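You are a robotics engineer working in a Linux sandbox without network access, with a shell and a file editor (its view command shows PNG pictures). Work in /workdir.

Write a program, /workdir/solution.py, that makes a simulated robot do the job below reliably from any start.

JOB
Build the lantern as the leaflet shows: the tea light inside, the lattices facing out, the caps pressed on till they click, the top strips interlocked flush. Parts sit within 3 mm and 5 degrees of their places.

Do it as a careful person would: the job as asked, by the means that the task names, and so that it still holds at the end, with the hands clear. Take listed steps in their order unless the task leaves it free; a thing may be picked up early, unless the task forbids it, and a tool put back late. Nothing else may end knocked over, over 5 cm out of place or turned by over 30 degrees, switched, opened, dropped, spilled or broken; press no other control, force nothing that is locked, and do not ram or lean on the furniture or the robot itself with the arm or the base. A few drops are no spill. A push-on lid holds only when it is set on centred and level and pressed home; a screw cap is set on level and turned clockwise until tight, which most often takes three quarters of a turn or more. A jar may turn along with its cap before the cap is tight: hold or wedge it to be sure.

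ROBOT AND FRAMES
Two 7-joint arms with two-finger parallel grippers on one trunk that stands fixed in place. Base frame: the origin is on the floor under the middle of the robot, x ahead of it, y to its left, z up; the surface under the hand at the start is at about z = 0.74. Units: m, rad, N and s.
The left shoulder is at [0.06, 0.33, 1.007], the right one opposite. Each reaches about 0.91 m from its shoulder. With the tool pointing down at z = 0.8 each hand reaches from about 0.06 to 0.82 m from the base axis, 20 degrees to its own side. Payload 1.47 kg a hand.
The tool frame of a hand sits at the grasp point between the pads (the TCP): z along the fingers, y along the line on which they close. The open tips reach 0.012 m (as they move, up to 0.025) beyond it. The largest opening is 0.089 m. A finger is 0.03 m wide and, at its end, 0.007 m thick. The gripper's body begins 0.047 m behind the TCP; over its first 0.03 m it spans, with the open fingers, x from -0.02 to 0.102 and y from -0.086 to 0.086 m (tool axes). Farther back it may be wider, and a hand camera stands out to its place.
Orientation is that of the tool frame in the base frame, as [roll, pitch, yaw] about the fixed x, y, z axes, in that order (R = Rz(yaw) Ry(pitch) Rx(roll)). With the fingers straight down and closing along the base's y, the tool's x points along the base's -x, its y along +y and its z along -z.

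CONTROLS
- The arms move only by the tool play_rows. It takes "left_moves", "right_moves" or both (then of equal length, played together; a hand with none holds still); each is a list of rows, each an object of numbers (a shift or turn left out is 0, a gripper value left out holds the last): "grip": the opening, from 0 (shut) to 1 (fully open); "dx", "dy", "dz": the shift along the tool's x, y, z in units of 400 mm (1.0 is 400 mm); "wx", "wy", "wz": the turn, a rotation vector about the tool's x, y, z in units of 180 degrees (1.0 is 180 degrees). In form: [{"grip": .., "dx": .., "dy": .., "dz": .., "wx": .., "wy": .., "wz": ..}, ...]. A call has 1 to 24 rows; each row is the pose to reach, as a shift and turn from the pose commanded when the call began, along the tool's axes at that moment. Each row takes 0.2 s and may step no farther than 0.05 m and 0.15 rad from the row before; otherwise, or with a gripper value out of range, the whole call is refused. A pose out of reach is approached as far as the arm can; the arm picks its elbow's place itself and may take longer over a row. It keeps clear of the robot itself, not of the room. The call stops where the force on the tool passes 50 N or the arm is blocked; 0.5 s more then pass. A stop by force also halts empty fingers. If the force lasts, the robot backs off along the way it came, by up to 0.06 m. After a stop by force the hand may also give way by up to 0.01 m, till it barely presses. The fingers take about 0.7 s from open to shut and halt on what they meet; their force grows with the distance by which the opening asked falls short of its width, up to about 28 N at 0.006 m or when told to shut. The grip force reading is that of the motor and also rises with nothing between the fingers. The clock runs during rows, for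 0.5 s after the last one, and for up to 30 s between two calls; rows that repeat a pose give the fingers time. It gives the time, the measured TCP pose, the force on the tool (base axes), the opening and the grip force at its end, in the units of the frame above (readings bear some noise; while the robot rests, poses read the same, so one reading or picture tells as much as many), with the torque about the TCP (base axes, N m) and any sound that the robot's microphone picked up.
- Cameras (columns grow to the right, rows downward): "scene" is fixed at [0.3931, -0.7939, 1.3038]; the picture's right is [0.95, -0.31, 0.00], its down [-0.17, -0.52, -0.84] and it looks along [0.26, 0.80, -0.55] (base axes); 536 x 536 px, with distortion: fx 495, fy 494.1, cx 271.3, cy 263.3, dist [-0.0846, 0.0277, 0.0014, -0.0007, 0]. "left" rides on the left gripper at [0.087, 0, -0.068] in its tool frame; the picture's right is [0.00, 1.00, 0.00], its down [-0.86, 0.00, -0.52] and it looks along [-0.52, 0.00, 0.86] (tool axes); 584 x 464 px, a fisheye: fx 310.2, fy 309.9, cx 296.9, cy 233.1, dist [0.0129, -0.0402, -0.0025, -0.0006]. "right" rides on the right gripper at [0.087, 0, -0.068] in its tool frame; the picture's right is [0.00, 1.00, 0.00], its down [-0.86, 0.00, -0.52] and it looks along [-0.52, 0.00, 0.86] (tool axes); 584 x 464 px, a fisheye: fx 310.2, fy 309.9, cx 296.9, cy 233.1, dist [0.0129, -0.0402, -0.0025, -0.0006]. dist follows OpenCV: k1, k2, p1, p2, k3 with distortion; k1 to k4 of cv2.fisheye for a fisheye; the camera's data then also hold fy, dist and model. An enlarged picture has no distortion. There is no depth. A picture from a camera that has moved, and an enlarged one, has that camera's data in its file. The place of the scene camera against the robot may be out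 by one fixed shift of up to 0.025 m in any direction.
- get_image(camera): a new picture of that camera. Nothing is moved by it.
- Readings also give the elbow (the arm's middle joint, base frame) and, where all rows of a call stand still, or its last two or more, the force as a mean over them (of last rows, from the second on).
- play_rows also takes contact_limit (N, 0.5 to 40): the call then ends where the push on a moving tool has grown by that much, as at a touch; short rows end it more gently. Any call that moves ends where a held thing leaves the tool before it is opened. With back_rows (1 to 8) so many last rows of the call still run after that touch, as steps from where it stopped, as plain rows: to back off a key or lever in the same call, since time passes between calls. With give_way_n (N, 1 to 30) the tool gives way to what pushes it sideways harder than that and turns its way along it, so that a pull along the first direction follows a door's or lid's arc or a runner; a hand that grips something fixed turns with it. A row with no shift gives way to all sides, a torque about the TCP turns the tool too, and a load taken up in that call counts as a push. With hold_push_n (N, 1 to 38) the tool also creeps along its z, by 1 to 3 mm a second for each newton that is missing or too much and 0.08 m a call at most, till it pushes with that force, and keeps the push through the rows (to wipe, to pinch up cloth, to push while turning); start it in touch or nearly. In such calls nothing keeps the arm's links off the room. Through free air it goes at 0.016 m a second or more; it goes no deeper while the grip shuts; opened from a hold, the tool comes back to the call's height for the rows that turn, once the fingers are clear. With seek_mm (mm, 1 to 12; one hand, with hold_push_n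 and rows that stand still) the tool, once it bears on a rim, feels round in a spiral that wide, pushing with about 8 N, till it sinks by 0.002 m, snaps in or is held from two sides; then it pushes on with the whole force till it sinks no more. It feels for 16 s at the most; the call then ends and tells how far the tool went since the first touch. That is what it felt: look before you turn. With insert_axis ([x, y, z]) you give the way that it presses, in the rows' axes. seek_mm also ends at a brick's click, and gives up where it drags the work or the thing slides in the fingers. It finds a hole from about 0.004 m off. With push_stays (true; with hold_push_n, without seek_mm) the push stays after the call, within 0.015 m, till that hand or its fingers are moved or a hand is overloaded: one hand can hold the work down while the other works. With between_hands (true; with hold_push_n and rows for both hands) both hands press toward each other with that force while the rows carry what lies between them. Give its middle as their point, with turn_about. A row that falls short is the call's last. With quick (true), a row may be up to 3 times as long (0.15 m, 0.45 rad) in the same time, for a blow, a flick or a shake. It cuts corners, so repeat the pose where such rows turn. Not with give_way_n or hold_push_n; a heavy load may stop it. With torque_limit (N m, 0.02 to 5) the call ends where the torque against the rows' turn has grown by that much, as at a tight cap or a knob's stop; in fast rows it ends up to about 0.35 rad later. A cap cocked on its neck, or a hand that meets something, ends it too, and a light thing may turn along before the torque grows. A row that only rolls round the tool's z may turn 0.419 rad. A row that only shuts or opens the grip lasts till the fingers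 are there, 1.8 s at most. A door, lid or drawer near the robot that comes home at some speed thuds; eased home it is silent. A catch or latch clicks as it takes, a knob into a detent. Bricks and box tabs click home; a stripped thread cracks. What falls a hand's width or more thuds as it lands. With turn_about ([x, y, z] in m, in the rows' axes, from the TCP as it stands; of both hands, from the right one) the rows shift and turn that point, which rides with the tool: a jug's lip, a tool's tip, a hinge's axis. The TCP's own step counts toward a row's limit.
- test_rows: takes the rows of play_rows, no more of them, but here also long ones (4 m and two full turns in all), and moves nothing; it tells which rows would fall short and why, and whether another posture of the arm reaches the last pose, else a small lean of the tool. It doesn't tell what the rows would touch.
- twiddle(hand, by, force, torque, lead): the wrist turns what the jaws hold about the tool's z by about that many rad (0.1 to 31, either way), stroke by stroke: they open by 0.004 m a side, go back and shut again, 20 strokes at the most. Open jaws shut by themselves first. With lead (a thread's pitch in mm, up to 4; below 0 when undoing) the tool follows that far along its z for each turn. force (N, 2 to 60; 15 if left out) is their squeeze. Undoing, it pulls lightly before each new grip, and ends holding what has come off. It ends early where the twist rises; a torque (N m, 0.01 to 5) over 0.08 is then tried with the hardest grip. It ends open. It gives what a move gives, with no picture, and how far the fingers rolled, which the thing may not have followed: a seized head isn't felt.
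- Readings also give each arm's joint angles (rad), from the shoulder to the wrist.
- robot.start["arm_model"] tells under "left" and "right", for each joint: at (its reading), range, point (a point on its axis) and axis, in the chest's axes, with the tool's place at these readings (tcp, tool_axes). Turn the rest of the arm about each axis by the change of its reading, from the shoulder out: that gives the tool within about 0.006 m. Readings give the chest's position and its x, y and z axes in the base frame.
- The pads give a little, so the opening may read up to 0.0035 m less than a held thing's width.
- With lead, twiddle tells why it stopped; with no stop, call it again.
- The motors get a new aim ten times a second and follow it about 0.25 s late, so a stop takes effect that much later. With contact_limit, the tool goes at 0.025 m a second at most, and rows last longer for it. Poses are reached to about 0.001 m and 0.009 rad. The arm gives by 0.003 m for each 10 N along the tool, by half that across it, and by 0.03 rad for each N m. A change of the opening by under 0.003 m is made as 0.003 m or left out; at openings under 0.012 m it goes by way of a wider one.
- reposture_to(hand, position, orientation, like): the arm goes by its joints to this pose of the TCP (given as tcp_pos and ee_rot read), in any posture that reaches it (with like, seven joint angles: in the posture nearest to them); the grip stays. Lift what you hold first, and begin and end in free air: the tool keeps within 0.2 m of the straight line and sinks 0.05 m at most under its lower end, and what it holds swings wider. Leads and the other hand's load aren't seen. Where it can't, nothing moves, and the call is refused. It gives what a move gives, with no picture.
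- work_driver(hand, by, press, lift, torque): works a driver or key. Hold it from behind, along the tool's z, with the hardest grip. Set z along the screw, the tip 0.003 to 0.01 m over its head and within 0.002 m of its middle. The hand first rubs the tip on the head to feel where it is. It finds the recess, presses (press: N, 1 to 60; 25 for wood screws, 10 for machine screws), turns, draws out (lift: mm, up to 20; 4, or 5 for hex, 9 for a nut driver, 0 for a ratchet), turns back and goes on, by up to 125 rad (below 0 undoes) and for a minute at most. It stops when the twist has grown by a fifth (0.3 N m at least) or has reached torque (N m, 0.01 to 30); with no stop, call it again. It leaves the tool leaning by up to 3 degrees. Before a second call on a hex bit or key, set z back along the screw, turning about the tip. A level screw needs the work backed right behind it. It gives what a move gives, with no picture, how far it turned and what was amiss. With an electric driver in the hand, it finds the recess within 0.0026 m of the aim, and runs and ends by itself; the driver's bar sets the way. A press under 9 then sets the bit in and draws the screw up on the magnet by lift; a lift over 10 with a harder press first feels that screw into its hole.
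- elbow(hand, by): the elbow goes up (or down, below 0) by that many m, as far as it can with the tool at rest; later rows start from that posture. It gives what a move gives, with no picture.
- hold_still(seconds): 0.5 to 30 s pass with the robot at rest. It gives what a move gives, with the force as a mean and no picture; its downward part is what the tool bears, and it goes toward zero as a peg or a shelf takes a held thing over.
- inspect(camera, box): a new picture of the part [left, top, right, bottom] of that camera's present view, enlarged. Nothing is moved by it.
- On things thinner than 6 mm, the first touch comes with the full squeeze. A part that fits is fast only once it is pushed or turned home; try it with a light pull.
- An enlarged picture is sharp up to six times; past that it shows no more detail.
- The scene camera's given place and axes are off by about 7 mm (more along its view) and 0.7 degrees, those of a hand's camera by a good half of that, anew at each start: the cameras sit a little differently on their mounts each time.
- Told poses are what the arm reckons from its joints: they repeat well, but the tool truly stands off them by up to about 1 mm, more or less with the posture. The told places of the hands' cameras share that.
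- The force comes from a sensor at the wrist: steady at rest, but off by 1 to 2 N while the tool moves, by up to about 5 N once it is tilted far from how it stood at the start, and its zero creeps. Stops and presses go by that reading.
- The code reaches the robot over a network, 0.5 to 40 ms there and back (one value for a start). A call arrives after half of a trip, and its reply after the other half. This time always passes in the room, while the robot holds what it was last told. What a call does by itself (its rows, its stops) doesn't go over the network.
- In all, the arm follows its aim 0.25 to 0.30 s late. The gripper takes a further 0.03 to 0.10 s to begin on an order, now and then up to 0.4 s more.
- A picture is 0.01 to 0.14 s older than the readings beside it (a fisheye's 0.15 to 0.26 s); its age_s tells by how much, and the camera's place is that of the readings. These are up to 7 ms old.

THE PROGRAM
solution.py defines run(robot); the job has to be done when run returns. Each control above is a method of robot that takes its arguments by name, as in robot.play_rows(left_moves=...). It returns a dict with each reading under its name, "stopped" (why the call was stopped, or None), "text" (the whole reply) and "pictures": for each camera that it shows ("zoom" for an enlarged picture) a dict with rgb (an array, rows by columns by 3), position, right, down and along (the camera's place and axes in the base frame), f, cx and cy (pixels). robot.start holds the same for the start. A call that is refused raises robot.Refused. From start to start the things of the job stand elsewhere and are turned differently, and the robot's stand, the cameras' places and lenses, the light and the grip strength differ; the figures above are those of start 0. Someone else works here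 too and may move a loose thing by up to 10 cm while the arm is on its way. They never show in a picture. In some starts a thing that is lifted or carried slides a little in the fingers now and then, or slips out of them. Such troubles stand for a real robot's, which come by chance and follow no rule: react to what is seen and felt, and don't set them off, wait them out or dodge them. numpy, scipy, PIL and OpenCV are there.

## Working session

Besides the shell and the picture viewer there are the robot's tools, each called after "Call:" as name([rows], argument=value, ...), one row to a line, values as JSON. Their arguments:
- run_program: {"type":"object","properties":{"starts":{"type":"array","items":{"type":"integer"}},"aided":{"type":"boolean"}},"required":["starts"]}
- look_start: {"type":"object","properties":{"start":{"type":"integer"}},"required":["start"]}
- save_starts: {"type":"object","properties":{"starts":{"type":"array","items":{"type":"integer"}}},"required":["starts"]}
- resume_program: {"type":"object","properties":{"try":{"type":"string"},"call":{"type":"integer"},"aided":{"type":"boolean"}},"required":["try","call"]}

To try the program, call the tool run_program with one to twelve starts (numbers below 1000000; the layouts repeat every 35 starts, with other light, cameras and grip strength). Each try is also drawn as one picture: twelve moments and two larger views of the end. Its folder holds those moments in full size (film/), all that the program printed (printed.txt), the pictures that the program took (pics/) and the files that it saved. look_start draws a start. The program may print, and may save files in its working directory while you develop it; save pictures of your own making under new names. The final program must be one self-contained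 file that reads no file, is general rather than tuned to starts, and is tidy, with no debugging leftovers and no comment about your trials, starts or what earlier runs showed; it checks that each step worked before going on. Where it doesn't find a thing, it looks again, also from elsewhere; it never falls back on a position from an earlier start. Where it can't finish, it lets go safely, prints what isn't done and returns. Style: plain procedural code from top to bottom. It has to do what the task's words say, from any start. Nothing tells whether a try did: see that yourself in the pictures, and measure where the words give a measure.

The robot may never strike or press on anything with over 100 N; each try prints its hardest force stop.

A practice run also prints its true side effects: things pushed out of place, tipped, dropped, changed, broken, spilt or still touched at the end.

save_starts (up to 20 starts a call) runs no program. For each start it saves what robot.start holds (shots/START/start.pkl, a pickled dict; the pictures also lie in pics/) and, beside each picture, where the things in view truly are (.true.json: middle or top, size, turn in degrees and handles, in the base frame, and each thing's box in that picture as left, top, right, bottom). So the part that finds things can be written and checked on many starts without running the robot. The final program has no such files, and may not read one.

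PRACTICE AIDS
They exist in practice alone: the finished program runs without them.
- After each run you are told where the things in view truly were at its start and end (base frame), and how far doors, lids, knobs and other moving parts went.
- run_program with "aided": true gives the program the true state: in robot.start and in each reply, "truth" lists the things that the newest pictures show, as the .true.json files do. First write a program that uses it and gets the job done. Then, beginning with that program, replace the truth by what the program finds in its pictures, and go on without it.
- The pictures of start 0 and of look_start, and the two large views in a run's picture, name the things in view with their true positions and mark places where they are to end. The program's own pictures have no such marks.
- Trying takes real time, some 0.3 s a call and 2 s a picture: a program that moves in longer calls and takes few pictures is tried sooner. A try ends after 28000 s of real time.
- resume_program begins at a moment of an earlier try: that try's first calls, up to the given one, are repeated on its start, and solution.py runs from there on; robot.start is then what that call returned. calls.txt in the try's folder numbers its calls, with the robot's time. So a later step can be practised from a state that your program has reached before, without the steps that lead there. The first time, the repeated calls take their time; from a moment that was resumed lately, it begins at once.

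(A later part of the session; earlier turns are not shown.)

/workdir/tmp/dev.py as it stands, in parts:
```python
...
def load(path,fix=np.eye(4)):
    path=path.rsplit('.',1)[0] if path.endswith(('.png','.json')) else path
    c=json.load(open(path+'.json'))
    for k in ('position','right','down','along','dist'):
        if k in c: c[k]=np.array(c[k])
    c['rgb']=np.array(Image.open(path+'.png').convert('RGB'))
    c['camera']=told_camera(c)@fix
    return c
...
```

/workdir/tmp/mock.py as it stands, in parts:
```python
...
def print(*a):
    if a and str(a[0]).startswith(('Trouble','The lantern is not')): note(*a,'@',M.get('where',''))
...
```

View /workdir/tmp/v.png

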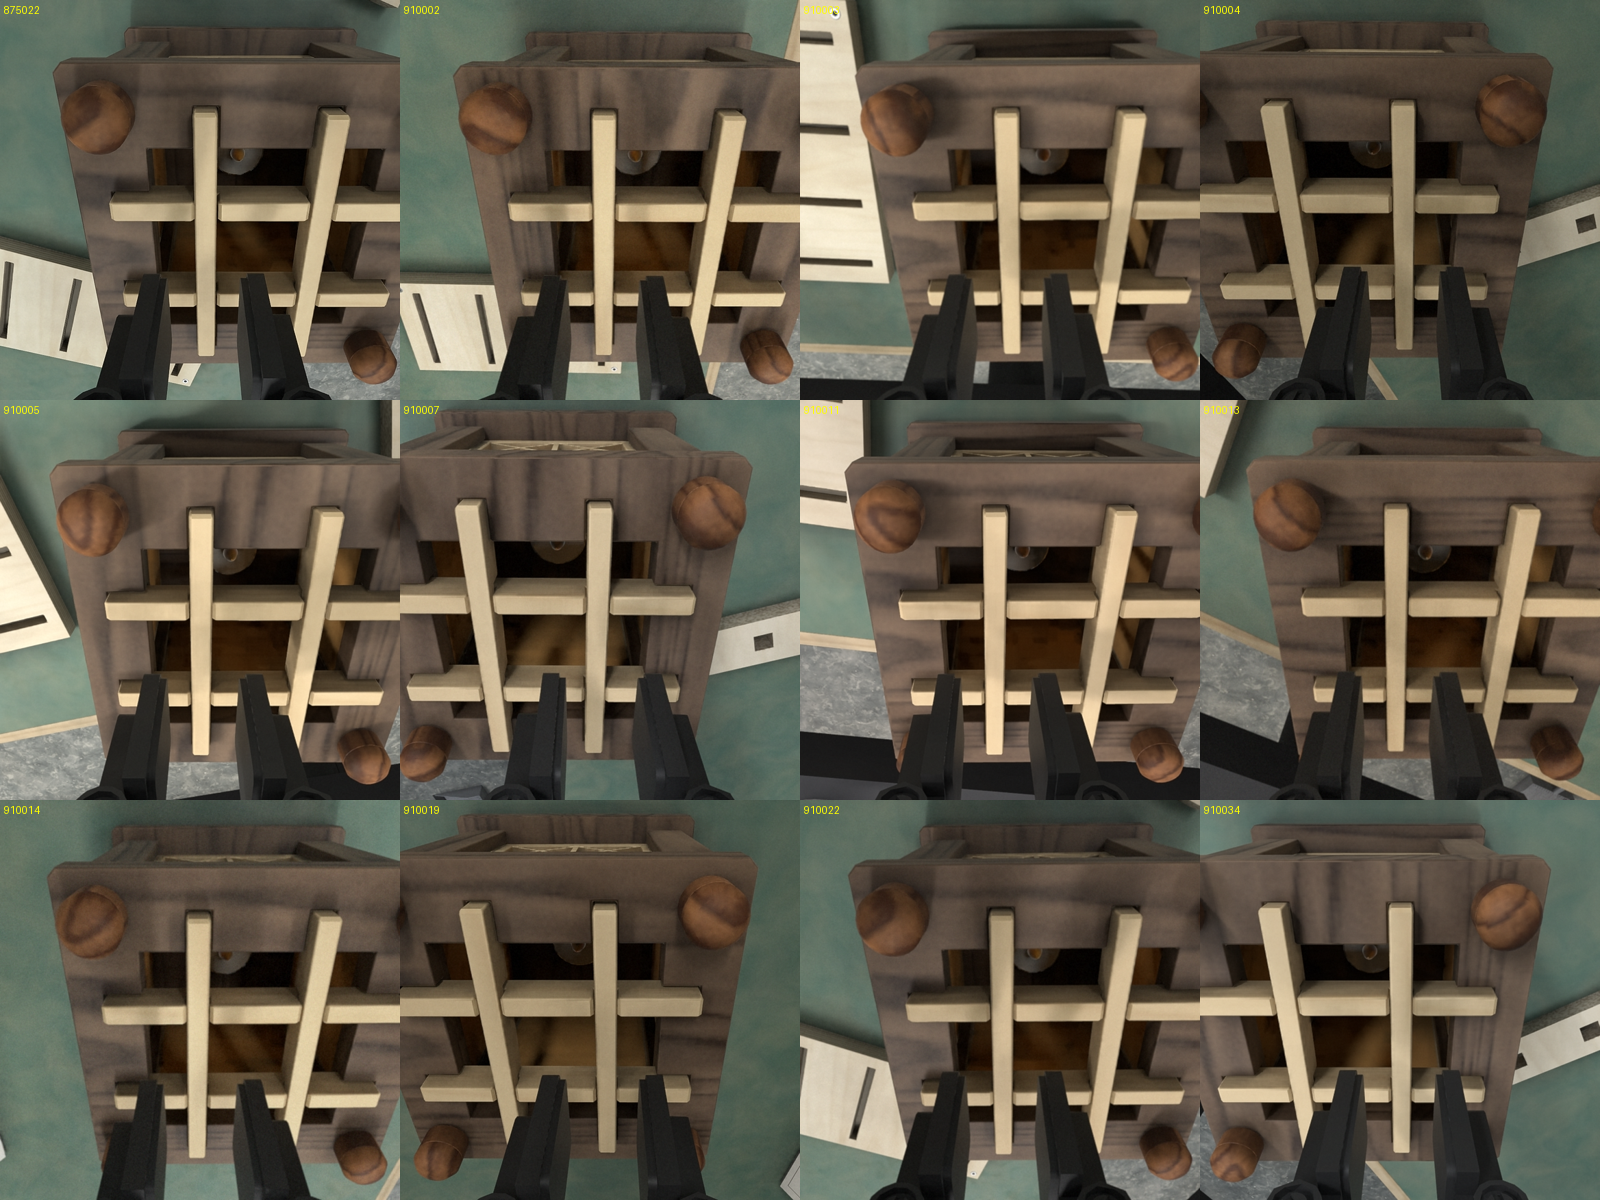

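Call:
run_program(starts=[945000,945001,945006,945008,945009,945010,945012,945015,945016,945017,945020,945021])

```text
start 945000: the program ran to its end; ended at 711 s after 438 calls; force stops 0; side effects: none; picture: runs/065_start945000/film.png
truly, at the start (base frame, m): lantern base middle [0.615, 0.077, 0.751], turned -153.0 degrees; battery tea light middle [0.455, 0.028, 0.76], turned -34.0 degrees; grooved post middle [0.47, -0.07, 0.826], turned -180.0 degrees; lattice panel middle [0.48, 0.28, 0.806], turned -90.0 degrees; notched strip middle [0.853, -0.219, 0.748], turned 20.0 degrees; grooved post middle [0.535, -0.07, 0.826], turned 90.0 degrees; lattice panel middle [0.54, 0.28, 0.806], turned -90.0 degrees; notched strip middle [0.398, -0.373, 0.748], turned 131.0 degrees; grooved post middle [0.6, -0.07, 0.826], turned 90.0 degrees; lattice panel middle [0.6, 0.28, 0.806], turned -90.0 degrees; notched strip middle [0.59, -0.237, 0.748], turned -105.0 degrees; grooved post middle [0.665, -0.07, 0.826], turned -180.0 degrees; lattice panel middle [0.66, 0.28, 0.806], turned -90.0 degrees; notched strip middle [0.513, -0.232, 0.748], turned -97.0 degrees; lantern top frame middle [0.616, 0.46, 0.747], turned 167.0 degrees; cherry cap middle [0.478, -0.121, 0.749], turned -89.0 degrees
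truly, at the end (base frame, m): lantern base middle [0.554, 0.078, 0.751], turned -151.0 degrees; battery tea light middle [0.555, 0.078, 0.776], turned -36.0 degrees; grooved post middle [0.576, 0.152, 0.83], turned -151.0 degrees; lattice panel middle [0.581, 0.03, 0.824], turned 29.0 degrees; notched strip middle [0.536, 0.067, 0.901], turned 119.0 degrees; grooved post middle [0.629, 0.056, 0.83], turned 119.0 degrees; lattice panel middle [0.603, 0.104, 0.824], turned 119.0 degrees; notched strip middle [0.573, 0.088, 0.901], turned 119.0 degrees; grooved post middle [0.533, 0.003, 0.83], turned 29.0 degrees; lattice panel middle [0.528, 0.126, 0.824], turned -151.0 degrees; notched strip middle [0.565, 0.059, 0.901], turned -151.0 degrees; grooved post middle [0.48, 0.099, 0.83], turned -62.0 degrees; lattice panel middle [0.507, 0.051, 0.824], turned -61.0 degrees; notched strip middle [0.544, 0.096, 0.901], turned -151.0 degrees; lantern top frame middle [0.554, 0.077, 0.894], turned 119.0 degrees; cherry cap middle [0.576, 0.152, 0.911], turned 62.0 degrees
The lantern is built.

start 945001: the program ran to its end; ended at 923 s after 555 calls; force stops 0; side effects: none; picture: runs/065_start945001/film.png
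truly, at the start (base frame, m): lantern base middle [0.699, 0.162, 0.751], turned 37.0 degrees; battery tea light middle [0.476, 0.234, 0.76], turned -155.0 degrees; grooved post middle [0.52, 0.03, 0.826], turned 180.0 degrees; lattice panel middle [0.53, 0.38, 0.806], turned -90.0 degrees; notched strip middle [0.869, -0.062, 0.748], turned -37.0 degrees; grooved post middle [0.585, 0.03, 0.826], turned 90.0 degrees; lattice panel middle [0.59, 0.38, 0.806], turned -90.0 degrees; notched strip middle [0.519, -0.196, 0.748], turned 42.0 degrees; grooved post middle [0.65, 0.03, 0.826], turned 90.0 degrees; lattice panel middle [0.65, 0.38, 0.806], turned -90.0 degrees; notched strip middle [0.639, -0.073, 0.748], turned -76.0 degrees; grooved post middle [0.715, 0.03, 0.826], turned 180.0 degrees; lattice panel middle [0.71, 0.38, 0.806], turned -90.0 degrees; notched strip middle [0.595, -0.088, 0.748], turned -95.0 degrees; lantern top frame middle [0.589, 0.589, 0.747], turned -76.0 degrees; cherry cap middle [0.521, -0.055, 0.749], turned -156.0 degrees
truly, at the end (base frame, m): lantern base middle [0.599, 0.182, 0.751], turned 43.0 degrees; battery tea light middle [0.599, 0.182, 0.776], turned -172.0 degrees; grooved post middle [0.602, 0.259, 0.83], turned -137.0 degrees; lattice panel middle [0.637, 0.141, 0.824], turned 43.0 degrees; notched strip middle [0.585, 0.197, 0.901], turned 43.0 degrees; grooved post middle [0.521, 0.185, 0.83], turned -47.0 degrees; lattice panel middle [0.64, 0.219, 0.824], turned 133.0 degrees; notched strip middle [0.614, 0.166, 0.901], turned 43.0 degrees; grooved post middle [0.596, 0.104, 0.83], turned 42.0 degrees; lattice panel middle [0.562, 0.222, 0.824], turned -137.0 degrees; notched strip middle [0.585, 0.167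, 0.901], turned -47.0 degrees; grooved post middle [0.677, 0.179, 0.83], turned 133.0 degrees; lattice panel middle [0.559, 0.144, 0.824], turned -47.0 degrees; notched strip middle [0.615, 0.196, 0.901], turned -47.0 degrees; lantern top frame middle [0.6, 0.181, 0.894], turned 133.0 degrees; cherry cap middle [0.602, 0.259, 0.911], turned -142.0 degrees
Trouble: the frame is not in the fingers
Trouble: the cap does not go into its place
The lantern is built.

start 945006: the program ran to its end; ended at 1056 s after 543 calls; force stops 0; side effects: none; picture: runs/065_start945006/film.png
truly, at the start (base frame, m): lantern base middle [0.679, 0.144, 0.751], turned -81.0 degrees; battery tea light middle [0.504, -0.125, 0.76], turned 76.0 degrees; grooved post middle [0.57, -0.02, 0.826], turned -180.0 degrees; lattice panel middle [0.58, 0.33, 0.806], turned -90.0 degrees; notched strip middle [0.606, -0.173, 0.748], turned 112.0 degrees; grooved post middle [0.635, -0.02, 0.826], turned 90.0 degrees; lattice panel middle [0.64, 0.33, 0.806], turned -90.0 degrees; notched strip middle [0.541, 0.174, 0.748], turned 66.0 degrees; grooved post middle [0.7, -0.02, 0.826], turned 90.0 degrees; lattice panel middle [0.7, 0.33, 0.806], turned -90.0 degrees; notched strip middle [0.679, -0.135, 0.748], turned -83.0 degrees; grooved post middle [0.765, -0.02, 0.826], turned -180.0 degrees; lattice panel middle [0.76, 0.33, 0.806], turned -90.0 degrees; notched strip middle [0.834, -0.075, 0.748], turned -77.0 degrees; lantern top frame middle [0.761, 0.523, 0.747], turned -32.0 degrees; cherry cap middle [0.545, -0.188, 0.749], turned 175.0 degrees
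truly, at the end (base frame, m): lantern base middle [0.561, 0.106, 0.751], turned -90.0 degrees; battery tea light middle [0.561, 0.106, 0.776], turned 46.0 degrees; grooved post middle [0.616, 0.161, 0.83], turned 180.0 degrees; lattice panel middle [0.616, 0.106, 0.824], turned 89.0 degrees; notched strip middle [0.54, 0.106, 0.901], turned -90.0 degrees; grooved post middle [0.505, 0.051, 0.83], turned -1.0 degrees; lattice panel middle [0.561, 0.051, 0.824], turned 0.0 degrees; notched strip middle [0.582, 0.106, 0.901], turned 90.0 degrees; grooved post middle [0.615, 0.05, 0.83], turned 90.0 degrees; lattice panel middle [0.505, 0.106, 0.824], turned -91.0 degrees; notched strip middle [0.561, 0.085, 0.901], turned 0.0 degrees; grooved post middle [0.506, 0.161, 0.83], turned -91.0 degrees; lattice panel middle [0.562, 0.161, 0.824], turned 180.0 degrees; notched strip middle [0.561, 0.127, 0.901], turned 179.0 degrees; lantern top frame middle [0.561, 0.106, 0.894], turned -90.0 degrees; cherry cap middle [0.616, 0.161, 0.911], turned 139.0 degrees
Trouble: the panel is not in the fingers
The lantern is built.

start 945008: the program ran to its end; ended at 760 s after 448 calls; force stops 0; side effects: none; picture: runs/065_start945008/film.png
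truly, at the start (base frame, m): lantern base middle [0.598, 0.05, 0.751], turned 14.0 degrees; battery tea light middle [0.355, 0.248, 0.76], turned 169.0 degrees; grooved post middle [0.42, -0.12, 0.826], turned -180.0 degrees; lattice panel middle [0.43, 0.23, 0.806], turned -90.0 degrees; notched strip middle [0.451, 0.095, 0.748], turned 120.0 degrees; grooved post middle [0.485, -0.12, 0.826], turned 90.0 degrees; lattice panel middle [0.49, 0.23, 0.806], turned -90.0 degrees; notched strip middle [0.428, -0.263, 0.748], turned 81.0 degrees; grooved post middle [0.55, -0.12, 0.826], turned 90.0 degrees; lattice panel middle [0.55, 0.23, 0.806], turned -90.0 degrees; notched strip middle [0.524, -0.239, 0.748], turned -62.0 degrees; grooved post middle [0.615, -0.12, 0.826], turned -180.0 degrees; lattice panel middle [0.61, 0.23, 0.806], turned -90.0 degrees; notched strip middle [0.582, -0.245, 0.748], turned -87.0 degrees; lantern top frame middle [0.596, 0.432, 0.747], turned -99.0 degrees; cherry cap middle [0.398, -0.354, 0.749], turned -96.0 degrees
truly, at the end (base frame, m): lantern base middle [0.55, 0.047, 0.751], turned 19.0 degrees; battery tea light middle [0.55, 0.047, 0.776], turned 128.0 degrees; grooved post middle [0.585, 0.116, 0.83], turned -161.0 degrees; lattice panel middle [0.602, 0.064, 0.824], turned 108.0 degrees; notched strip middle [0.57, 0.053, 0.901], turned 109.0 degrees; grooved post middle [0.62, 0.012, 0.83], turned 109.0 degrees; lattice panel middle [0.568, -0.005, 0.824], turned 18.0 degrees; notched strip middle [0.53, 0.04, 0.901], turned 109.0 degrees; grooved post middle [0.515, -0.023, 0.83], turned 19.0 degrees; lattice panel middle [0.532, 0.099, 0.824], turned -162.0 degrees; notched strip middle [0.543, 0.067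, 0.901], turned 19.0 degrees; grooved post middle [0.48, 0.082, 0.83], turned -72.0 degrees; lattice panel middle [0.498, 0.029, 0.824], turned -72.0 degrees; notched strip middle [0.557, 0.027, 0.901], turned 18.0 degrees; lantern top frame middle [0.55, 0.047, 0.894], turned -162.0 degrees; cherry cap middle [0.585, 0.116, 0.911], turned 43.0 degrees
The lantern is built.

start 945009: the program ran to its end; ended at 736 s after 423 calls; force stops 0; side effects: none; picture: runs/065_start945009/film.png
truly, at the start (base frame, m): lantern base middle [0.666, 0.038, 0.751], turned -91.0 degrees; battery tea light middle [0.46, 0.117, 0.76], turned 64.0 degrees; grooved post middle [0.52, -0.12, 0.826], turned -180.0 degrees; lattice panel middle [0.53, 0.23, 0.806], turned -90.0 degrees; notched strip middle [0.502, -0.016, 0.748], turned -46.0 degrees; grooved post middle [0.585, -0.12, 0.826], turned 90.0 degrees; lattice panel middle [0.59, 0.23, 0.806], turned -90.0 degrees; notched strip middle [0.798, -0.362, 0.748], turned -126.0 degrees; grooved post middle [0.65, -0.12, 0.826], turned 90.0 degrees; lattice panel middle [0.65, 0.23, 0.806], turned -90.0 degrees; notched strip middle [0.568, -0.267, 0.748], turned -60.0 degrees; grooved post middle [0.715, -0.12, 0.826], turned -180.0 degrees; lattice panel middle [0.71, 0.23, 0.806], turned -90.0 degrees; notched strip middle [0.649, -0.223, 0.748], turned -87.0 degrees; lantern top frame middle [0.658, 0.415, 0.747], turned 125.0 degrees; cherry cap middle [0.532, -0.421, 0.749], turned 72.0 degrees
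truly, at the end (base frame, m): lantern base middle [0.518, 0.007, 0.751], turned -97.0 degrees; battery tea light middle [0.518, 0.007, 0.776], turned 27.0 degrees; grooved post middle [0.457, -0.041, 0.83], turned -7.0 degrees; lattice panel middle [0.574, 0.001, 0.824], turned 83.0 degrees; notched strip middle [0.498, 0.009, 0.901], turned 83.0 degrees; grooved post middle [0.58, 0.055, 0.83], turned 173.0 degrees; lattice panel middle [0.512, -0.048, 0.824], turned -7.0 degrees; notched strip middle [0.54, 0.004, 0.901], turned -97.0 degrees; grooved post middle [0.567, -0.054, 0.83], turned 83.0 degrees; lattice panel middle [0.526, 0.061, 0.824], turned 173.0 degrees; notched strip middle [0.522, 0.028, 0.901], turned -7.0 degrees; grooved post middle [0.471, 0.068, 0.83], turned -97.0 degrees; lattice panel middle [0.464, 0.014, 0.824], turned -97.0 degrees; notched strip middle [0.516, -0.014, 0.901], turned -7.0 degrees; lantern top frame middle [0.519, 0.007, 0.894], turned -7.0 degrees; cherry cap middle [0.58, 0.055, 0.911], turned 91.0 degrees
The lantern is built.

start 945010: the program ran to its end; ended at 871 s after 479 calls; force stops 0; side effects: none; picture: runs/065_start945010/film.png
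truly, at the start (base frame, m): lantern base middle [0.69, 0.095, 0.751], turned 158.0 degrees; battery tea light middle [0.461, -0.021, 0.76], turned -134.0 degrees; grooved post middle [0.52, -0.07, 0.826], turned -180.0 degrees; lattice panel middle [0.53, 0.28, 0.806], turned -90.0 degrees; notched strip middle [0.852, -0.11, 0.748], turned 57.0 degrees; grooved post middle [0.585, -0.07, 0.826], turned 90.0 degrees; lattice panel middle [0.59, 0.28, 0.806], turned -90.0 degrees; notched strip middle [0.446, -0.286, 0.748], turned -61.0 degrees; grooved post middle [0.65, -0.07, 0.826], turned 90.0 degrees; lattice panel middle [0.65, 0.28, 0.806], turned -90.0 degrees; notched strip middle [0.591, -0.169, 0.748], turned -87.0 degrees; grooved post middle [0.715, -0.07, 0.826], turned -180.0 degrees; lattice panel middle [0.71, 0.28, 0.806], turned -90.0 degrees; notched strip middle [0.723, -0.177, 0.748], turned -79.0 degrees; lantern top frame middle [0.577, 0.478, 0.747], turned 154.0 degrees; cherry cap middle [0.747, -0.286, 0.749], turned -131.0 degrees
truly, at the end (base frame, m): lantern base middle [0.552, 0.073, 0.751], turned 160.0 degrees; battery tea light middle [0.553, 0.073, 0.776], turned 176.0 degrees; grooved post middle [0.623, 0.106, 0.83], turned 160.0 degrees; lattice panel middle [0.604, 0.054, 0.824], turned 70.0 degrees; notched strip middle [0.56, 0.093, 0.901], turned -20.0 degrees; grooved post middle [0.482, 0.04, 0.83], turned -20.0 degrees; lattice panel middle [0.572, 0.125, 0.824], turned 160.0 degrees; notched strip middle [0.546, 0.054, 0.901], turned -20.0 degrees; grooved post middle [0.585, 0.002, 0.83], turned 70.0 degrees; lattice panel middle [0.534, 0.021, 0.824], turned -20.0 degrees; notched strip middle [0.573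, 0.066, 0.901], turned -110.0 degrees; grooved post middle [0.52, 0.144, 0.83], turned -110.0 degrees; lattice panel middle [0.501, 0.092, 0.824], turned -110.0 degrees; notched strip middle [0.533, 0.08, 0.901], turned 70.0 degrees; lantern top frame middle [0.553, 0.073, 0.894], turned 70.0 degrees; cherry cap middle [0.482, 0.04, 0.911], turned -87.0 degrees
Trouble: the cap is not where it was
The lantern is built.

start 945012: the program ran to its end; ended at 913 s after 489 calls; force stops 0; side effects: none; picture: runs/065_start945012/film.png
truly, at the start (base frame, m): lantern base middle [0.585, 0.19, 0.751], turned -90.0 degrees; battery tea light middle [0.708, 0.233, 0.76], turned 47.0 degrees; grooved post middle [0.47, 0.03, 0.826], turned 180.0 degrees; lattice panel middle [0.48, 0.38, 0.806], turned -90.0 degrees; notched strip middle [0.749, -0.004, 0.748], turned 24.0 degrees; grooved post middle [0.535, 0.03, 0.826], turned 90.0 degrees; lattice panel middle [0.54, 0.38, 0.806], turned -90.0 degrees; notched strip middle [0.431, 0.111, 0.748], turned -20.0 degrees; grooved post middle [0.6, 0.03, 0.826], turned 90.0 degrees; lattice panel middle [0.6, 0.38, 0.806], turned -90.0 degrees; notched strip middle [0.694, -0.124, 0.748], turned -97.0 degrees; grooved post middle [0.665, 0.03, 0.826], turned 180.0 degrees; lattice panel middle [0.66, 0.38, 0.806], turned -90.0 degrees; notched strip middle [0.622, -0.073, 0.748], turned -71.0 degrees; lantern top frame middle [0.553, 0.591, 0.747], turned 56.0 degrees; cherry cap middle [0.408, -0.011, 0.749], turned 142.0 degrees
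truly, at the end (base frame, m): lantern base middle [0.477, 0.151, 0.751], turned -90.0 degrees; battery tea light middle [0.477, 0.151, 0.776], turned 18.0 degrees; grooved post middle [0.532, 0.206, 0.83], turned -180.0 degrees; lattice panel middle [0.532, 0.151, 0.824], turned 90.0 degrees; notched strip middle [0.498, 0.151, 0.901], turned 91.0 degrees; grooved post middle [0.422, 0.205, 0.83], turned -90.0 degrees; lattice panel middle [0.477, 0.206, 0.824], turned -180.0 degrees; notched strip middle [0.456, 0.151, 0.901], turned -90.0 degrees; grooved post middle [0.422, 0.095, 0.83], turned 0.0 degrees; lattice panel middle [0.478, 0.096, 0.824], turned 0.0 degrees; notched strip middle [0.478, 0.13, 0.901], turned -180.0 degrees; grooved post middle [0.532, 0.096, 0.83], turned 89.0 degrees; lattice panel middle [0.422, 0.15, 0.824], turned -90.0 degrees; notched strip middle [0.477, 0.172, 0.901], turned 0.0 degrees; lantern top frame middle [0.477, 0.151, 0.894], turned 0.0 degrees; cherry cap middle [0.532, 0.206, 0.911], turned 144.0 degrees
Trouble: the panel is not in the fingers
The lantern is built.

start 945015: the program ran to its end; ended at 694 s after 405 calls; force stops 0; side effects: none; picture: runs/065_start945015/film.png
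truly, at the start (base frame, m): 
truly, at the end (base frame, m): lantern base middle [0.529, 0.081, 0.751], turned 113.0 degrees; battery tea light middle [0.529, 0.081, 0.776], turned -68.0 degrees; grooved post middle [0.559, 0.152, 0.83], turned -157.0 degrees; lattice panel middle [0.551, 0.03, 0.824], turned 23.0 degrees; notched strip middle [0.55, 0.088, 0.901], turned 113.0 degrees; grooved post middle [0.5, 0.008, 0.83], turned 23.0 degrees; lattice panel middle [0.58, 0.102, 0.824], turned 113.0 degrees; notched strip middle [0.511, 0.072, 0.901], turned 113.0 degrees; grooved post middle [0.601, 0.051, 0.83], turned 112.0 degrees; lattice panel middle [0.508, 0.132, 0.824], turned -157.0 degrees; notched strip middle [0.538, 0.061, 0.901], turned -157.0 degrees; grooved post middle [0.457, 0.11, 0.83], turned -67.0 degrees; lattice panel middle [0.479, 0.059, 0.824], turned -67.0 degrees; notched strip middle [0.522, 0.1, 0.901], turned -157.0 degrees; lantern top frame middle [0.53, 0.08, 0.894], turned 113.0 degrees; cherry cap middle [0.457, 0.11, 0.911], turned -131.0 degrees
The lantern is built.

start 945016: the program ran to its end; ended at 792 s after 448 calls; force stops 0; side effects: none; picture: runs/065_start945016/film.png
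truly, at the start (base frame, m): 
truly, at the end (base frame, m): lantern base middle [0.504, 0.15, 0.751], turned -91.0 degrees; battery tea light middle [0.505, 0.151, 0.776], turned -35.0 degrees; grooved post middle [0.45, 0.206, 0.83], turned -91.0 degrees; lattice panel middle [0.506, 0.205, 0.824], turned 180.0 degrees; notched strip middle [0.505, 0.129, 0.901], turned 179.0 degrees; grooved post middle [0.56, 0.205, 0.83], turned 180.0 degrees; lattice panel middle [0.505, 0.095, 0.824], turned -1.0 degrees; notched strip middle [0.505, 0.171, 0.901], turned -1.0 degrees; grooved post middle [0.449, 0.096, 0.83], turned -1.0 degrees; lattice panel middle [0.45, 0.15, 0.824], turned -91.0 degrees; notched strip middle [0.526, 0.15, 0.901], turned -90.0 degrees; grooved post middle [0.559, 0.095, 0.83], turned 89.0 degrees; lattice panel middle [0.56, 0.149, 0.824], turned 89.0 degrees; notched strip middle [0.484, 0.151, 0.901], turned -90.0 degrees; lantern top frame middle [0.505, 0.15, 0.894], turned -1.0 degrees; cherry cap middle [0.45, 0.206, 0.911], turned 30.0 degrees
The lantern is built.

start 945017: the program ran to its end; ended at 793 s after 457 calls; force stops 0; side effects: none; picture: runs/065_start945017/film.png
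truly, at the start (base frame, m): 
truly, at the end (base frame, m): lantern base middle [0.461, 0.183, 0.751], turned 67.0 degrees; battery tea light middle [0.461, 0.184, 0.776], turned -177.0 degrees; grooved post middle [0.432, 0.255, 0.83], turned -113.0 degrees; lattice panel middle [0.483, 0.234, 0.824], turned 157.0 degrees; notched strip middle [0.453, 0.164, 0.901], turned -23.0 degrees; grooved post middle [0.389, 0.154, 0.83], turned -23.0 degrees; lattice panel middle [0.44, 0.133, 0.824], turned -23.0 degrees; notched strip middle [0.469, 0.203, 0.901], turned -23.0 degrees; grooved post middle [0.49, 0.111, 0.83], turned 67.0 degrees; lattice panel middle [0.511, 0.162, 0.824], turned 67.0 degrees; notched strip middle [0.48, 0.176, 0.901], turned 67.0 degrees; grooved post middle [0.533, 0.212, 0.83], turned 157.0 degrees; lattice panel middle [0.41, 0.205, 0.824], turned -113.0 degrees; notched strip middle [0.442, 0.192, 0.901], turned 67.0 degrees; lantern top frame middle [0.461, 0.184, 0.894], turned -113.0 degrees; cherry cap middle [0.389, 0.154, 0.911], turned 74.0 degrees
The lantern is built.

start 945020: the program ran to its end; ended at 792 s after 460 calls; force stops 0; side effects: none; picture: runs/065_start945020/film.png
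truly, at the start (base frame, m): 
truly, at the end (base frame, m): lantern base middle [0.5, 0.162, 0.751], turned -21.0 degrees; battery tea light middle [0.499, 0.162, 0.776], turned -137.0 degrees; grooved post middle [0.468, 0.233, 0.83], turned -111.0 degrees; lattice panel middle [0.52, 0.213, 0.824], turned 159.0 degrees; notched strip middle [0.492, 0.143, 0.901], turned 159.0 degrees; grooved post middle [0.531, 0.091, 0.83], turned 69.0 degrees; lattice panel middle [0.48, 0.11, 0.824], turned -21.0 degrees; notched strip middle [0.508, 0.182, 0.901], turned -21.0 degrees; grooved post middle [0.429, 0.13, 0.83], turned -21.0 degrees; lattice panel middle [0.551, 0.142, 0.824], turned 69.0 degrees; notched strip middle [0.481, 0.17, 0.901], turned 69.0 degrees; grooved post middle [0.571, 0.193, 0.83], turned 159.0 degrees; lattice panel middle [0.448, 0.182, 0.824], turned -111.0 degrees; notched strip middle [0.519, 0.155, 0.901], turned 69.0 degrees; lantern top frame middle [0.5, 0.162, 0.894], turned -111.0 degrees; cherry cap middle [0.429, 0.13, 0.911], turned 154.0 degrees
The lantern is built.

start 945021: the program ran to its end; ended at 750 s after 445 calls; force stops 0; side effects: none; picture: runs/065_start945021/film.png
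truly, at the start (base frame, m): 
truly, at the end (base frame, m): lantern base middle [0.544, 0.032, 0.751], turned 116.0 degrees; battery tea light middle [0.544, 0.033, 0.776], turned -152.0 degrees; grooved post middle [0.569, 0.106, 0.83], turned -154.0 degrees; lattice panel middle [0.594, 0.056, 0.824], turned 116.0 degrees; notched strip middle [0.563, 0.041, 0.901], turned -64.0 degrees; grooved post middle [0.618, 0.007, 0.83], turned 116.0 degrees; lattice panel middle [0.569, -0.017, 0.824], turned 26.0 degrees; notched strip middle [0.526, 0.023, 0.901], turned -64.0 degrees; grooved post middle [0.519, -0.042, 0.83], turned 27.0 degrees; lattice panel middle [0.495, 0.007, 0.824], turned -64.0 degrees; notched strip middle [0.535, 0.051, 0.901], turned -154.0 degrees; grooved post middle [0.471, 0.057, 0.83], turned -64.0 degrees; lattice panel middle [0.52, 0.082, 0.824], turned -154.0 degrees; notched strip middle [0.554, 0.013, 0.901], turned 26.0 degrees; lantern top frame middle [0.544, 0.032, 0.894], turned 116.0 degrees; cherry cap middle [0.471, 0.057, 0.911], turned 106.0 degrees
The lantern is built.
```

```bash
cd /workdir && python - <<'E'
import glob,json,numpy as np
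from PIL import Image, ImageDraw
F=sorted(glob.glob('runs/065_start945001/pics/*.json'))
for f in F[-95:-20]:
    j=json.load(open(f)); 
    if 'zoom' in f: print(f.split('/')[-1][:3],np.round(j['position'],4).tolist(),end=' | ')
E
```

```text
208 [0.6965, 0.157, 1.0945] | 212 [0.6977, 0.1571, 1.0662] | 219 [0.6971, 0.1573, 0.9771] | 223 [0.5307, 0.4672, 0.9607] | 230 [0.5745, 0.0832, 1.0994] | 234 [0.5746, 0.0826, 1.0698] | 241 [0.5746, 0.0833, 0.9783] | 245 [0.6895, 0.5578, 0.8755] | 300 [0.6469, 0.615, 0.8716] | 307 [0.6173, 0.0811, 1.0198] | 310 [0.6179, 0.081, 1.015] | 315 [0.6178, 0.081, 1.0216] | 319 [0.872, -0.1911, 0.9026] | 325 [0.6461, 0.1293, 1.0497] | 330 [0.6461, 0.1296, 1.0495] | 332 [0.6441, 0.13, 1.0464] | 338 [0.6327, 0.1231, 1.0675] | 341 [0.8512, -0.2212, 0.8914] | 347 [0.5752, 0.2321, 1.0368] | 354 [0.5696, 0.227, 1.0564] | 357 [0.5723, -0.339, 0.908] | 365 [0.7041, 0.2007, 1.058] | 368 [0.6893, 0.1901, 1.0592] | 372 [0.6893, 0.19, 1.0632] | 377 [0.6897, 0.1898, 1.0636] | 380 [0.6887, 0.1898, 1.059] | 385 [0.6885, 0.1904, 1.0637] | 388 [0.6914, 0.1907, 1.0581] | 392 [0.6902, 0.191, 1.0643] | 395 [0.6899, 0.1889, 1.0586] | 400 [0.6906, 0.1894, 1.0646] | 403 [0.6889, 0.192, 1.0593] | 408 [0.6882, 0.1909, 1.0645] | 411 [0.6877, 0.1888, 1.0591] | 415 [0.6876, 0.1886, 1.0643] | 418 [0.6911, 0.1923, 1.0589] | 422 [0.6908, 0.1919, 1.0645] | 425 [0.686, 0.1882, 1.0589] | 429 [0.6864, 0.1885, 1.0646] | 432 [0.6915, 0.1929, 1.0593] | 443 [0.5705, -0.3391, 0.9093] | 450 [0.7037, 0.1994, 1.0603] | 453 [0.7041, 0.202, 1.0541] | 459 [0.7026, 0.2026, 1.0603] | 466 [0.6883, 0.1886, 1.0752] | 470 [0.5663, 0.0192, 0.876] | 476 [0.6283, 0.3405, 1.0206] | 479 [0.6282, 0.3419, 1.0135] | 486 [0.6276, 0.3413, 1.0383] | 488 [0.621, 0.1876, 1.0372] | 497 [0.6277, 0.343, 1.0378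] | 505 [0.5456, 0.2676, 1.0371] | 513 [0.7014, 0.2602, 1.037] | 525 [0.8471, -0.0106, 0.9303] | 527 [0.8526, -0.0671, 0.9092] | 
```

```bash
cd /workdir && python - <<'E'
from PIL import Image, ImageDraw
N=['357','365','368','372','377','403','432','443','450','453','459','466']; S=400
o=Image.new('RGB',(4*S,3*S))
for k,n in enumerate(N):
    im=Image.open(f'runs/065_start945001/pics/{n}_zoom.png').convert('RGB').resize((S,S)); ImageDraw.Draw(im).text((4,4),n,fill=(255,255,0)); o.paste(im,(k%4*S,k//4*S))
o.save('tmp/v.png')
E
```

```text
(no output)
```

View /workdir/tmp/v.png

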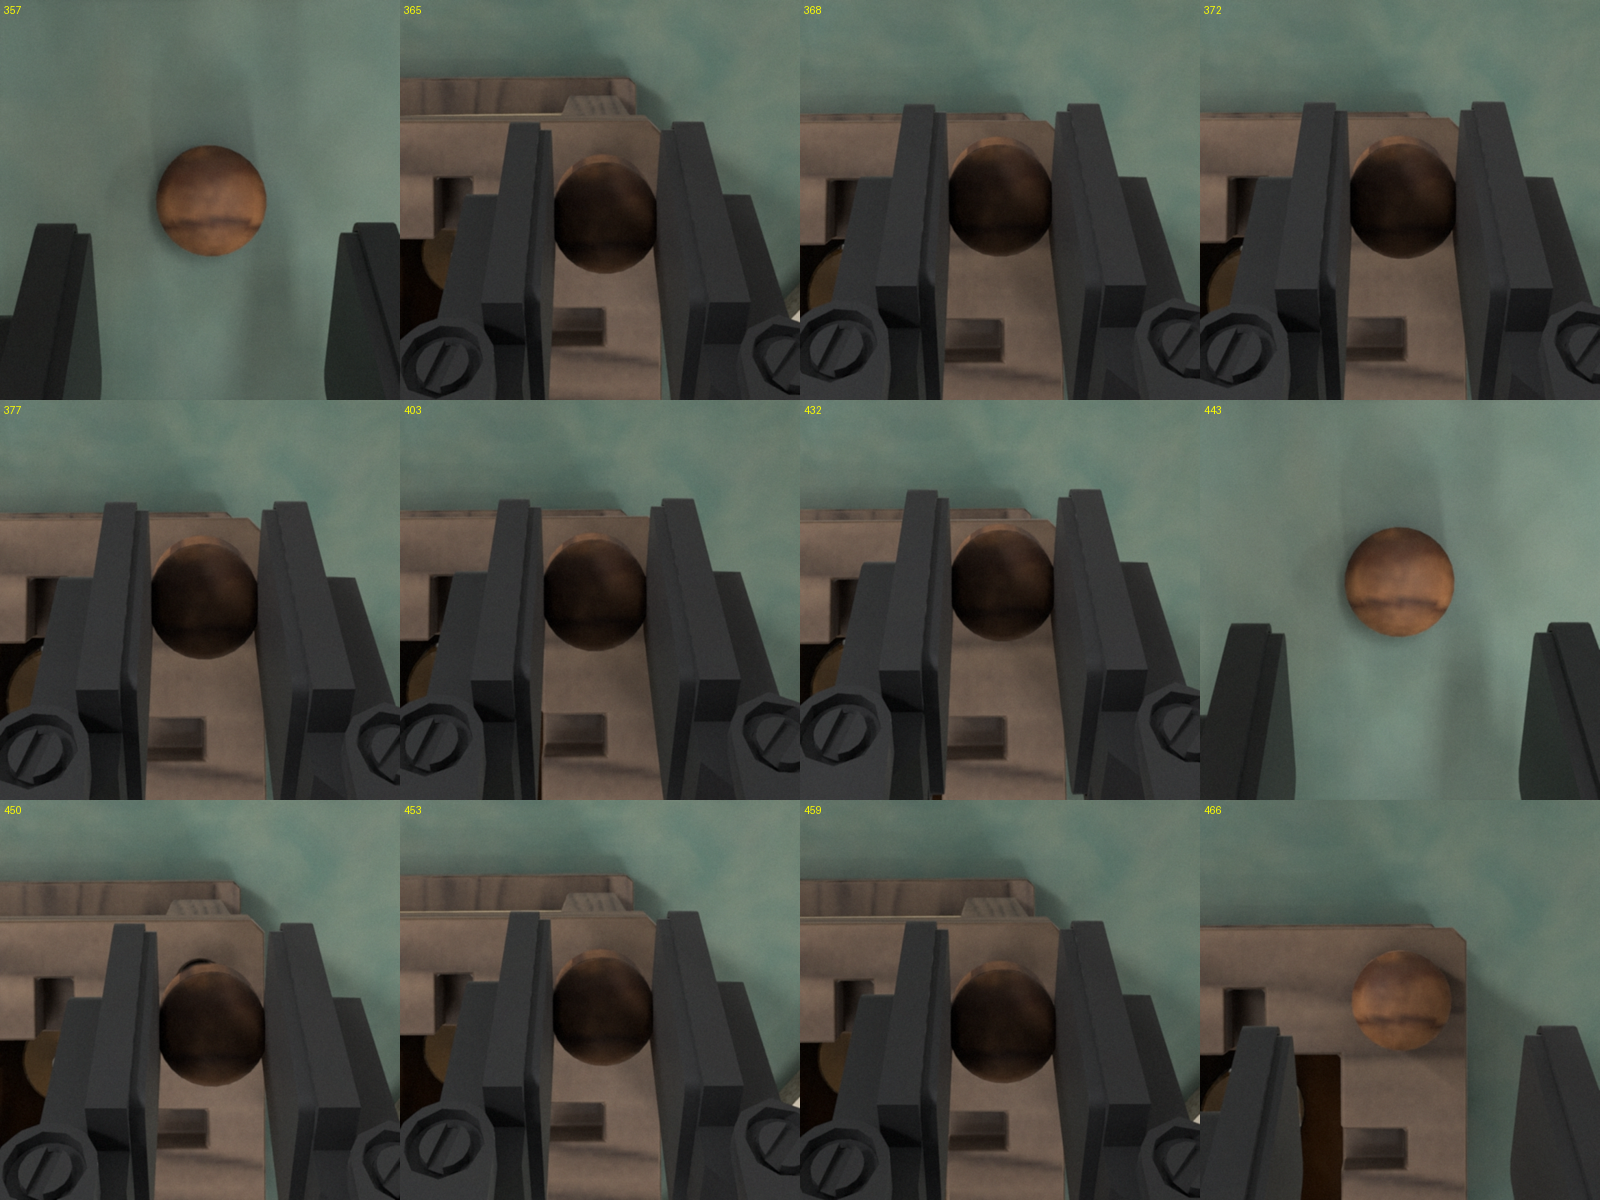

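```bash
cd /workdir && cat src/c_fit.py | sed -n 60,176p; grep -n -A32 "^def look" src/h_look.py src/d_arm.py | cut -d- -f3- | head -80; cat runs/065_start945001/pics/365_zoom.json; cat tmp/dev.py | head -40
```

```text
    keep = keep[inside(picture, project(picture, apply(T, points[keep])))]
    keep = keep[~hidden(eye, points[keep], placed(np.eye(4), form["boxes"], -0.75 * MM) + placed(inverse(T), screens))]
    along = project(picture, apply(T, points[keep] + tangents[keep] * MM)) - project(picture, apply(T, points[keep]))
    weights = form["weights"] * np.linalg.norm(across, axis=1) * np.where(contour, 1.0, 0.6)
    return points[keep], unit(along[:, ::-1] * (1, -1)), weights[keep]


def edge_strength(gradient, brightness):
    contrast = gradient / (brightness + 25)
    return contrast ** 2 / (contrast ** 2 + 0.035 ** 2)


def directed_edges(picture):
    """How strong an edge runs through each pixel, for each of eight directions."""
    image = cv2.GaussianBlur(picture["rgb"].astype(np.float32), (0, 0), 1.1)
    gx, gy = cv2.Sobel(image, -1, 1, 0, scale=1 / 8), cv2.Sobel(image, -1, 0, 1, scale=1 / 8)
    xx, xy, yy = (gx * gx).mean(2), (gx * gy).mean(2), (gy * gy).mean(2)
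    strength = edge_strength(np.sqrt(xx + yy) / 1.5, image.mean(2))
    for angle in np.arange(8) * np.pi / 8:
        c, s = float(np.cos(angle)), float(np.sin(angle))
        yield strength * ((c * c * xx + 2 * c * s * xy + s * s * yy) / (xx + yy + 1e-6)) ** 4


def edge_values(picture, sharp, uv, normals):
    """What the widely (0) or narrowly (1) blurred maps say of edges with these normals at these pixels."""
    if "edge_maps" not in picture:
        picture["edge_maps"] = np.array([[cv2.convertScaleAbs(cv2.GaussianBlur(edges, (0, 0), blur), alpha=255) for blur in (3.5, 1.2)]
                                         for edges in directed_edges(picture)])
    maps = picture["edge_maps"][:, sharp]
    directions = np.round(np.arctan2(normals[:, 1], normals[:, 0]) * 8 / np.pi).astype(int) % 8
    at = np.clip(np.round(uv).astype(int), 0, np.array(maps.shape[:0:-1]) - 1)
    return maps[directions, at[..., 1], at[..., 0]] * inside(picture, uv) / 255


def edge_slopes(picture, points, normals, pivot):
    """By how many pixels each edge point moves along its normal for a unit shift or turn in the axes of pivot."""
    local = apply(inverse(pivot), points)
    uv = project(picture, points)
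    return np.array([dot(project(picture, apply(pivot @ from_vector(d), local)) - uv, normals) for d in np.eye(6) * 1e-5]).T / 1e-5


def telling(slopes, weights, spread):
    """Weights (their sum is 1) that give the few edges which alone fix some direction their due."""
    scaled = slopes * spread * np.sqrt(weights)[:, None] / 8
    leverage = dot(scaled @ np.linalg.inv(scaled.T @ scaled + np.eye(6)), scaled)
    return (weights / weights.sum() + leverage / leverage.sum()) / 2


def search_pose(picture, form, T, pivot, spread, screens):
    """The best match among many poses round T; spread is their deviation in the axes of pivot."""
    points, normals, weights = visible_edges(picture, form, T, screens)
    if len(points) < 8:
        return T
    weights = telling(edge_slopes(picture, apply(T, points), normals, pivot), weights, spread)
    some, counts = np.unique(np.searchsorted(np.cumsum(weights), (np.arange(260) + 0.5) / 260), return_counts=True)
    points = apply(inverse(pivot) @ T, points[some])
    to_camera = inverse(picture["camera"]) @ pivot

    def score(moves, sharp):
        moved = points @ turn(moves[:, 3:]).transpose(0, 2, 1) + moves[:, None, :3]
        return edge_values(picture, sharp, pixels(picture, apply(to_camera, moved)), normals[some]) @ counts

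    def best(draws, sharp, count):
        scores = np.concatenate([score(draws[k:k + 250] * spread, sharp) for k in range(0, len(draws), 250)])
        return draws[np.argsort(-scores * (1 - 0.005 * dot(draws, draws)))[:count]]

    random = np.random.default_rng(0)
    draws = best(random.normal(size=(5000, 6)) * random.uniform(0.3, 1.3, (5000, 1)), 0, 60)
    for scale, sharp, count in ((0.3, 0, 40), (0.15, 1, 25), (0.06, 1, 10), (0.03, 1, 1)):
        draws = best(np.r_[draws, np.repeat(draws, 30, axis=0) + scale * random.normal(size=(30 * len(draws), 6))], sharp, count)
    return pivot @ from_vector(draws[0] * spread) @ inverse(pivot) @ T


def edge_peaks(picture, uv, normals):
    """The edges that cross each point's normal: their offsets in pixels and their strengths."""
    steps = np.arange(-8, 8.1, 0.5)
    image = cv2.GaussianBlur(picture["rgb"].astype(np.float32), (0, 0), 0.7)
    profile = 0
    for side in (-2, -1, 0, 1, 2):
        at = (uv + side * normals[:, ::-1] * (1, -1))[:, None] + steps[:, None] * normals[:, None]
        profile += cv2.remap(image, at.astype(np.float32), None, cv2.INTER_CUBIC, borderMode=cv2.BORDER_REPLICATE) / 5
    slope = np.sqrt(((profile[:, 3:] - profile[:, :-3]) ** 2).mean(2)) / 1.5
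    before, here, after = slope[:, :-2], slope[:, 1:-1], slope[:, 2:]
    peak = (here > before) & (here >= after)
    offsets = steps[2:-3] + 0.25 + peak * 0.25 * (after - before) / (2 * here - before - after + 1e-9)
    strengths = edge_strength(here, profile[:, 2:-3].mean(2)) * peak
    return offsets, strengths * np.sqrt(here / (here.max(axis=1, keepdims=True) + 1e-9))


def edges_found(picture, points, normals):
    """For each edge point, how surely the picture shows an edge there (0 to 1)."""
    offsets, strengths = edge_peaks(picture, project(picture, points), normals)
    return np.minimum((strengths * (abs(offsets) < 1.6)).max(axis=1) / 0.4, 1)


def fit_shape(picture, form, guess, spread, screens=(), pivot=None, search=True):
    """Move a shape onto its edges in the picture. Returns its pose and the share of its edges that were found.
    spread: how far off the guess may be, in mm and degrees, in its own axes or those of pivot."""
    pivot = guess if pivot is None else pivot
    spread = np.array(spread) * ([MM] * 3 + [DEG] * 3)
    T = search_pose(picture, form, guess, pivot, spread, screens) if search else guess
    for widths in ((2.5, 2.0, 1.6, 1.3), (1.6, 1.3, 1.0, 1.0), (1.0, 0.9, 0.8, 0.8)):
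        points, normals, weights = visible_edges(picture, form, T, screens)
        if len(points) < 8:
            return T, 0.0
        slopes = edge_slopes(picture, apply(T, points), normals, pivot)
        offsets, strengths = edge_peaks(picture, project(picture, apply(T, points)), normals)
        so_far, step = to_vector(inverse(pivot) @ T @ inverse(guess) @ pivot), np.zeros(6)
        for width in widths:
            pull = strengths * np.exp(-0.5 * ((offsets - (slopes @ step)[:, None]) / width) ** 2)
            total = pull.sum(1)
            trust = weights * total / (total + 0.15) / (2.0 * width) ** 2
            aims = (pull * offsets).sum(1) / (total + 1e-9)
            step = np.linalg.solve(slopes.T @ (slopes * trust[:, None]) + np.diag(spread ** -2),
                                   slopes.T @ (trust * aims) - so_far / spread ** 2)
        T = from_vector(to_vector(pivot @ from_vector(step) @ inverse(pivot) @ T))
    return T, edges_found(picture, apply(T, points), normals) @ telling(slopes, weights, spread)
src/h_look.py:83:def look(hand, points):
    """A picture from the hand's camera as it stands, enlarged as far as these points allow."""
    lens = cell["lens"][hand]
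    told, fix = tool(hand) @ cell["mount"][hand], cell["camera_fix"][hand]
    local = apply(inverse(told @ fix), points)
    uv, size = pixels(lens, local), np.array(lens["rgb"].shape[1::-1])
    spare = np.minimum(lens["f"] * 0.01 / np.linalg.norm(local, axis=1)[:, None], 30)
    low, high = np.maximum((uv - spare).min(axis=0), 0), np.minimum((uv + spare).max(axis=0), size)
    half = max((high - low).max() / 2, 70)
    if half > 200:
        picture = call("get_image", camera=hand)["pictures"][hand]
    else:
        middle = np.clip((low + high) / 2, half, size - half)
        picture = call("inspect", camera=hand, box=np.r_[middle - half, middle + half].astype(int).tolist())["pictures"]["zoom"]
    told[:3, 3] = picture["position"]
    picture["camera"] = told @ fix @ inverse(told) @ told_camera(picture)
    picture["tool"] = told @ inverse(cell["mount"][hand])
    picture["screens"] = finger_screens(picture["tool"], opening(hand))
    return picture


def screens_for(picture, *parts):
    """All that may hide some of these parts."""
    close = [other for other in cell["parts"] if not other.get("lost") and not any(other is part for part in parts)
             and np.linalg.norm(other["pose"][:2, 3] - parts[0]["pose"][:2, 3]) < 0.25]
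    return picture.get("screens", []) + [B for other in close for B in solid(other)] + cell["fixtures"]


def best_fit(picture, form, guess, spread, screens, pivot=None):
    """Fit a shape near the guess, and search ever more widely as long as it matches badly. Returns its pose and match."""
    T, match = fit_shape(picture, form, guess, spread, screens, pivot, search=False)
    for scale, good in ((1, 0.97), (2.5, 0.8)):
        if match < good:
{"position": [0.7041, 0.2007, 1.058], "right": [0.6776, -0.7354, -0.004], "down": [-0.7351, -0.6776, 0.0211], "along": [-0.0182, -0.0114, -0.9997], "f": 979.1, "cx": 269.3, "cy": 100.0, "age_s": 0.248}import sys, json, glob, os, time, pickle
sys.path.insert(0,'/workdir/tmp')
from mont import mont
from PIL import Image
for _f in sorted(glob.glob('/workdir/src/*.py')): exec(compile(open(_f).read(),_f,'exec'))
np.set_printoptions(precision=2,suppress=True,linewidth=170)
def load(path,fix=np.eye(4)):
    path=path.rsplit('.',1)[0] if path.endswith(('.png','.json')) else path
    c=json.load(open(path+'.json'))
    for k in ('position','right','down','along','dist'):
        if k in c: c[k]=np.array(c[k])
    c['rgb']=np.array(Image.open(path+'.png').convert('RGB'))
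    c['camera']=told_camera(c)@fix
    return c
def overlay(pic,items,scale=1,gain=1.4,crop=None):
    im=cv2.resize(np.clip(pic['rgb']*gain,0,255).astype(np.uint8),None,fx=scale,fy=scale,interpolation=cv2.INTER_CUBIC)
    cols=[(255,0,0),(0,255,255),(255,255,0),(255,0,255),(0,255,0),(80,80,255)]
    allp=[]
    for k,it in enumerate(items):
        form,T=it[:2]; scr=it[2] if len(it)>2 else ()
        p,n,w=visible_edges(pic,SHAPES[form] if isinstance(form,str) else form,T,scr)
        if not len(p): continue
        uv=(project(pic,apply(T,p))+0.5)*scale-0.5; allp.append(uv)
        for u in uv: cv2.circle(im,(int(u[0]*16),int(u[1]*16)),14,cols[k%6],-1,cv2.LINE_AA,4)
    if crop and allp:
        a=np.concatenate(allp); lo=np.maximum(a.min(0)-crop,0).astype(int); hi=(a.max(0)+crop).astype(int); im=im[lo[1]:hi[1],lo[0]:hi[0]]
    return np.ascontiguousarray(im)
```

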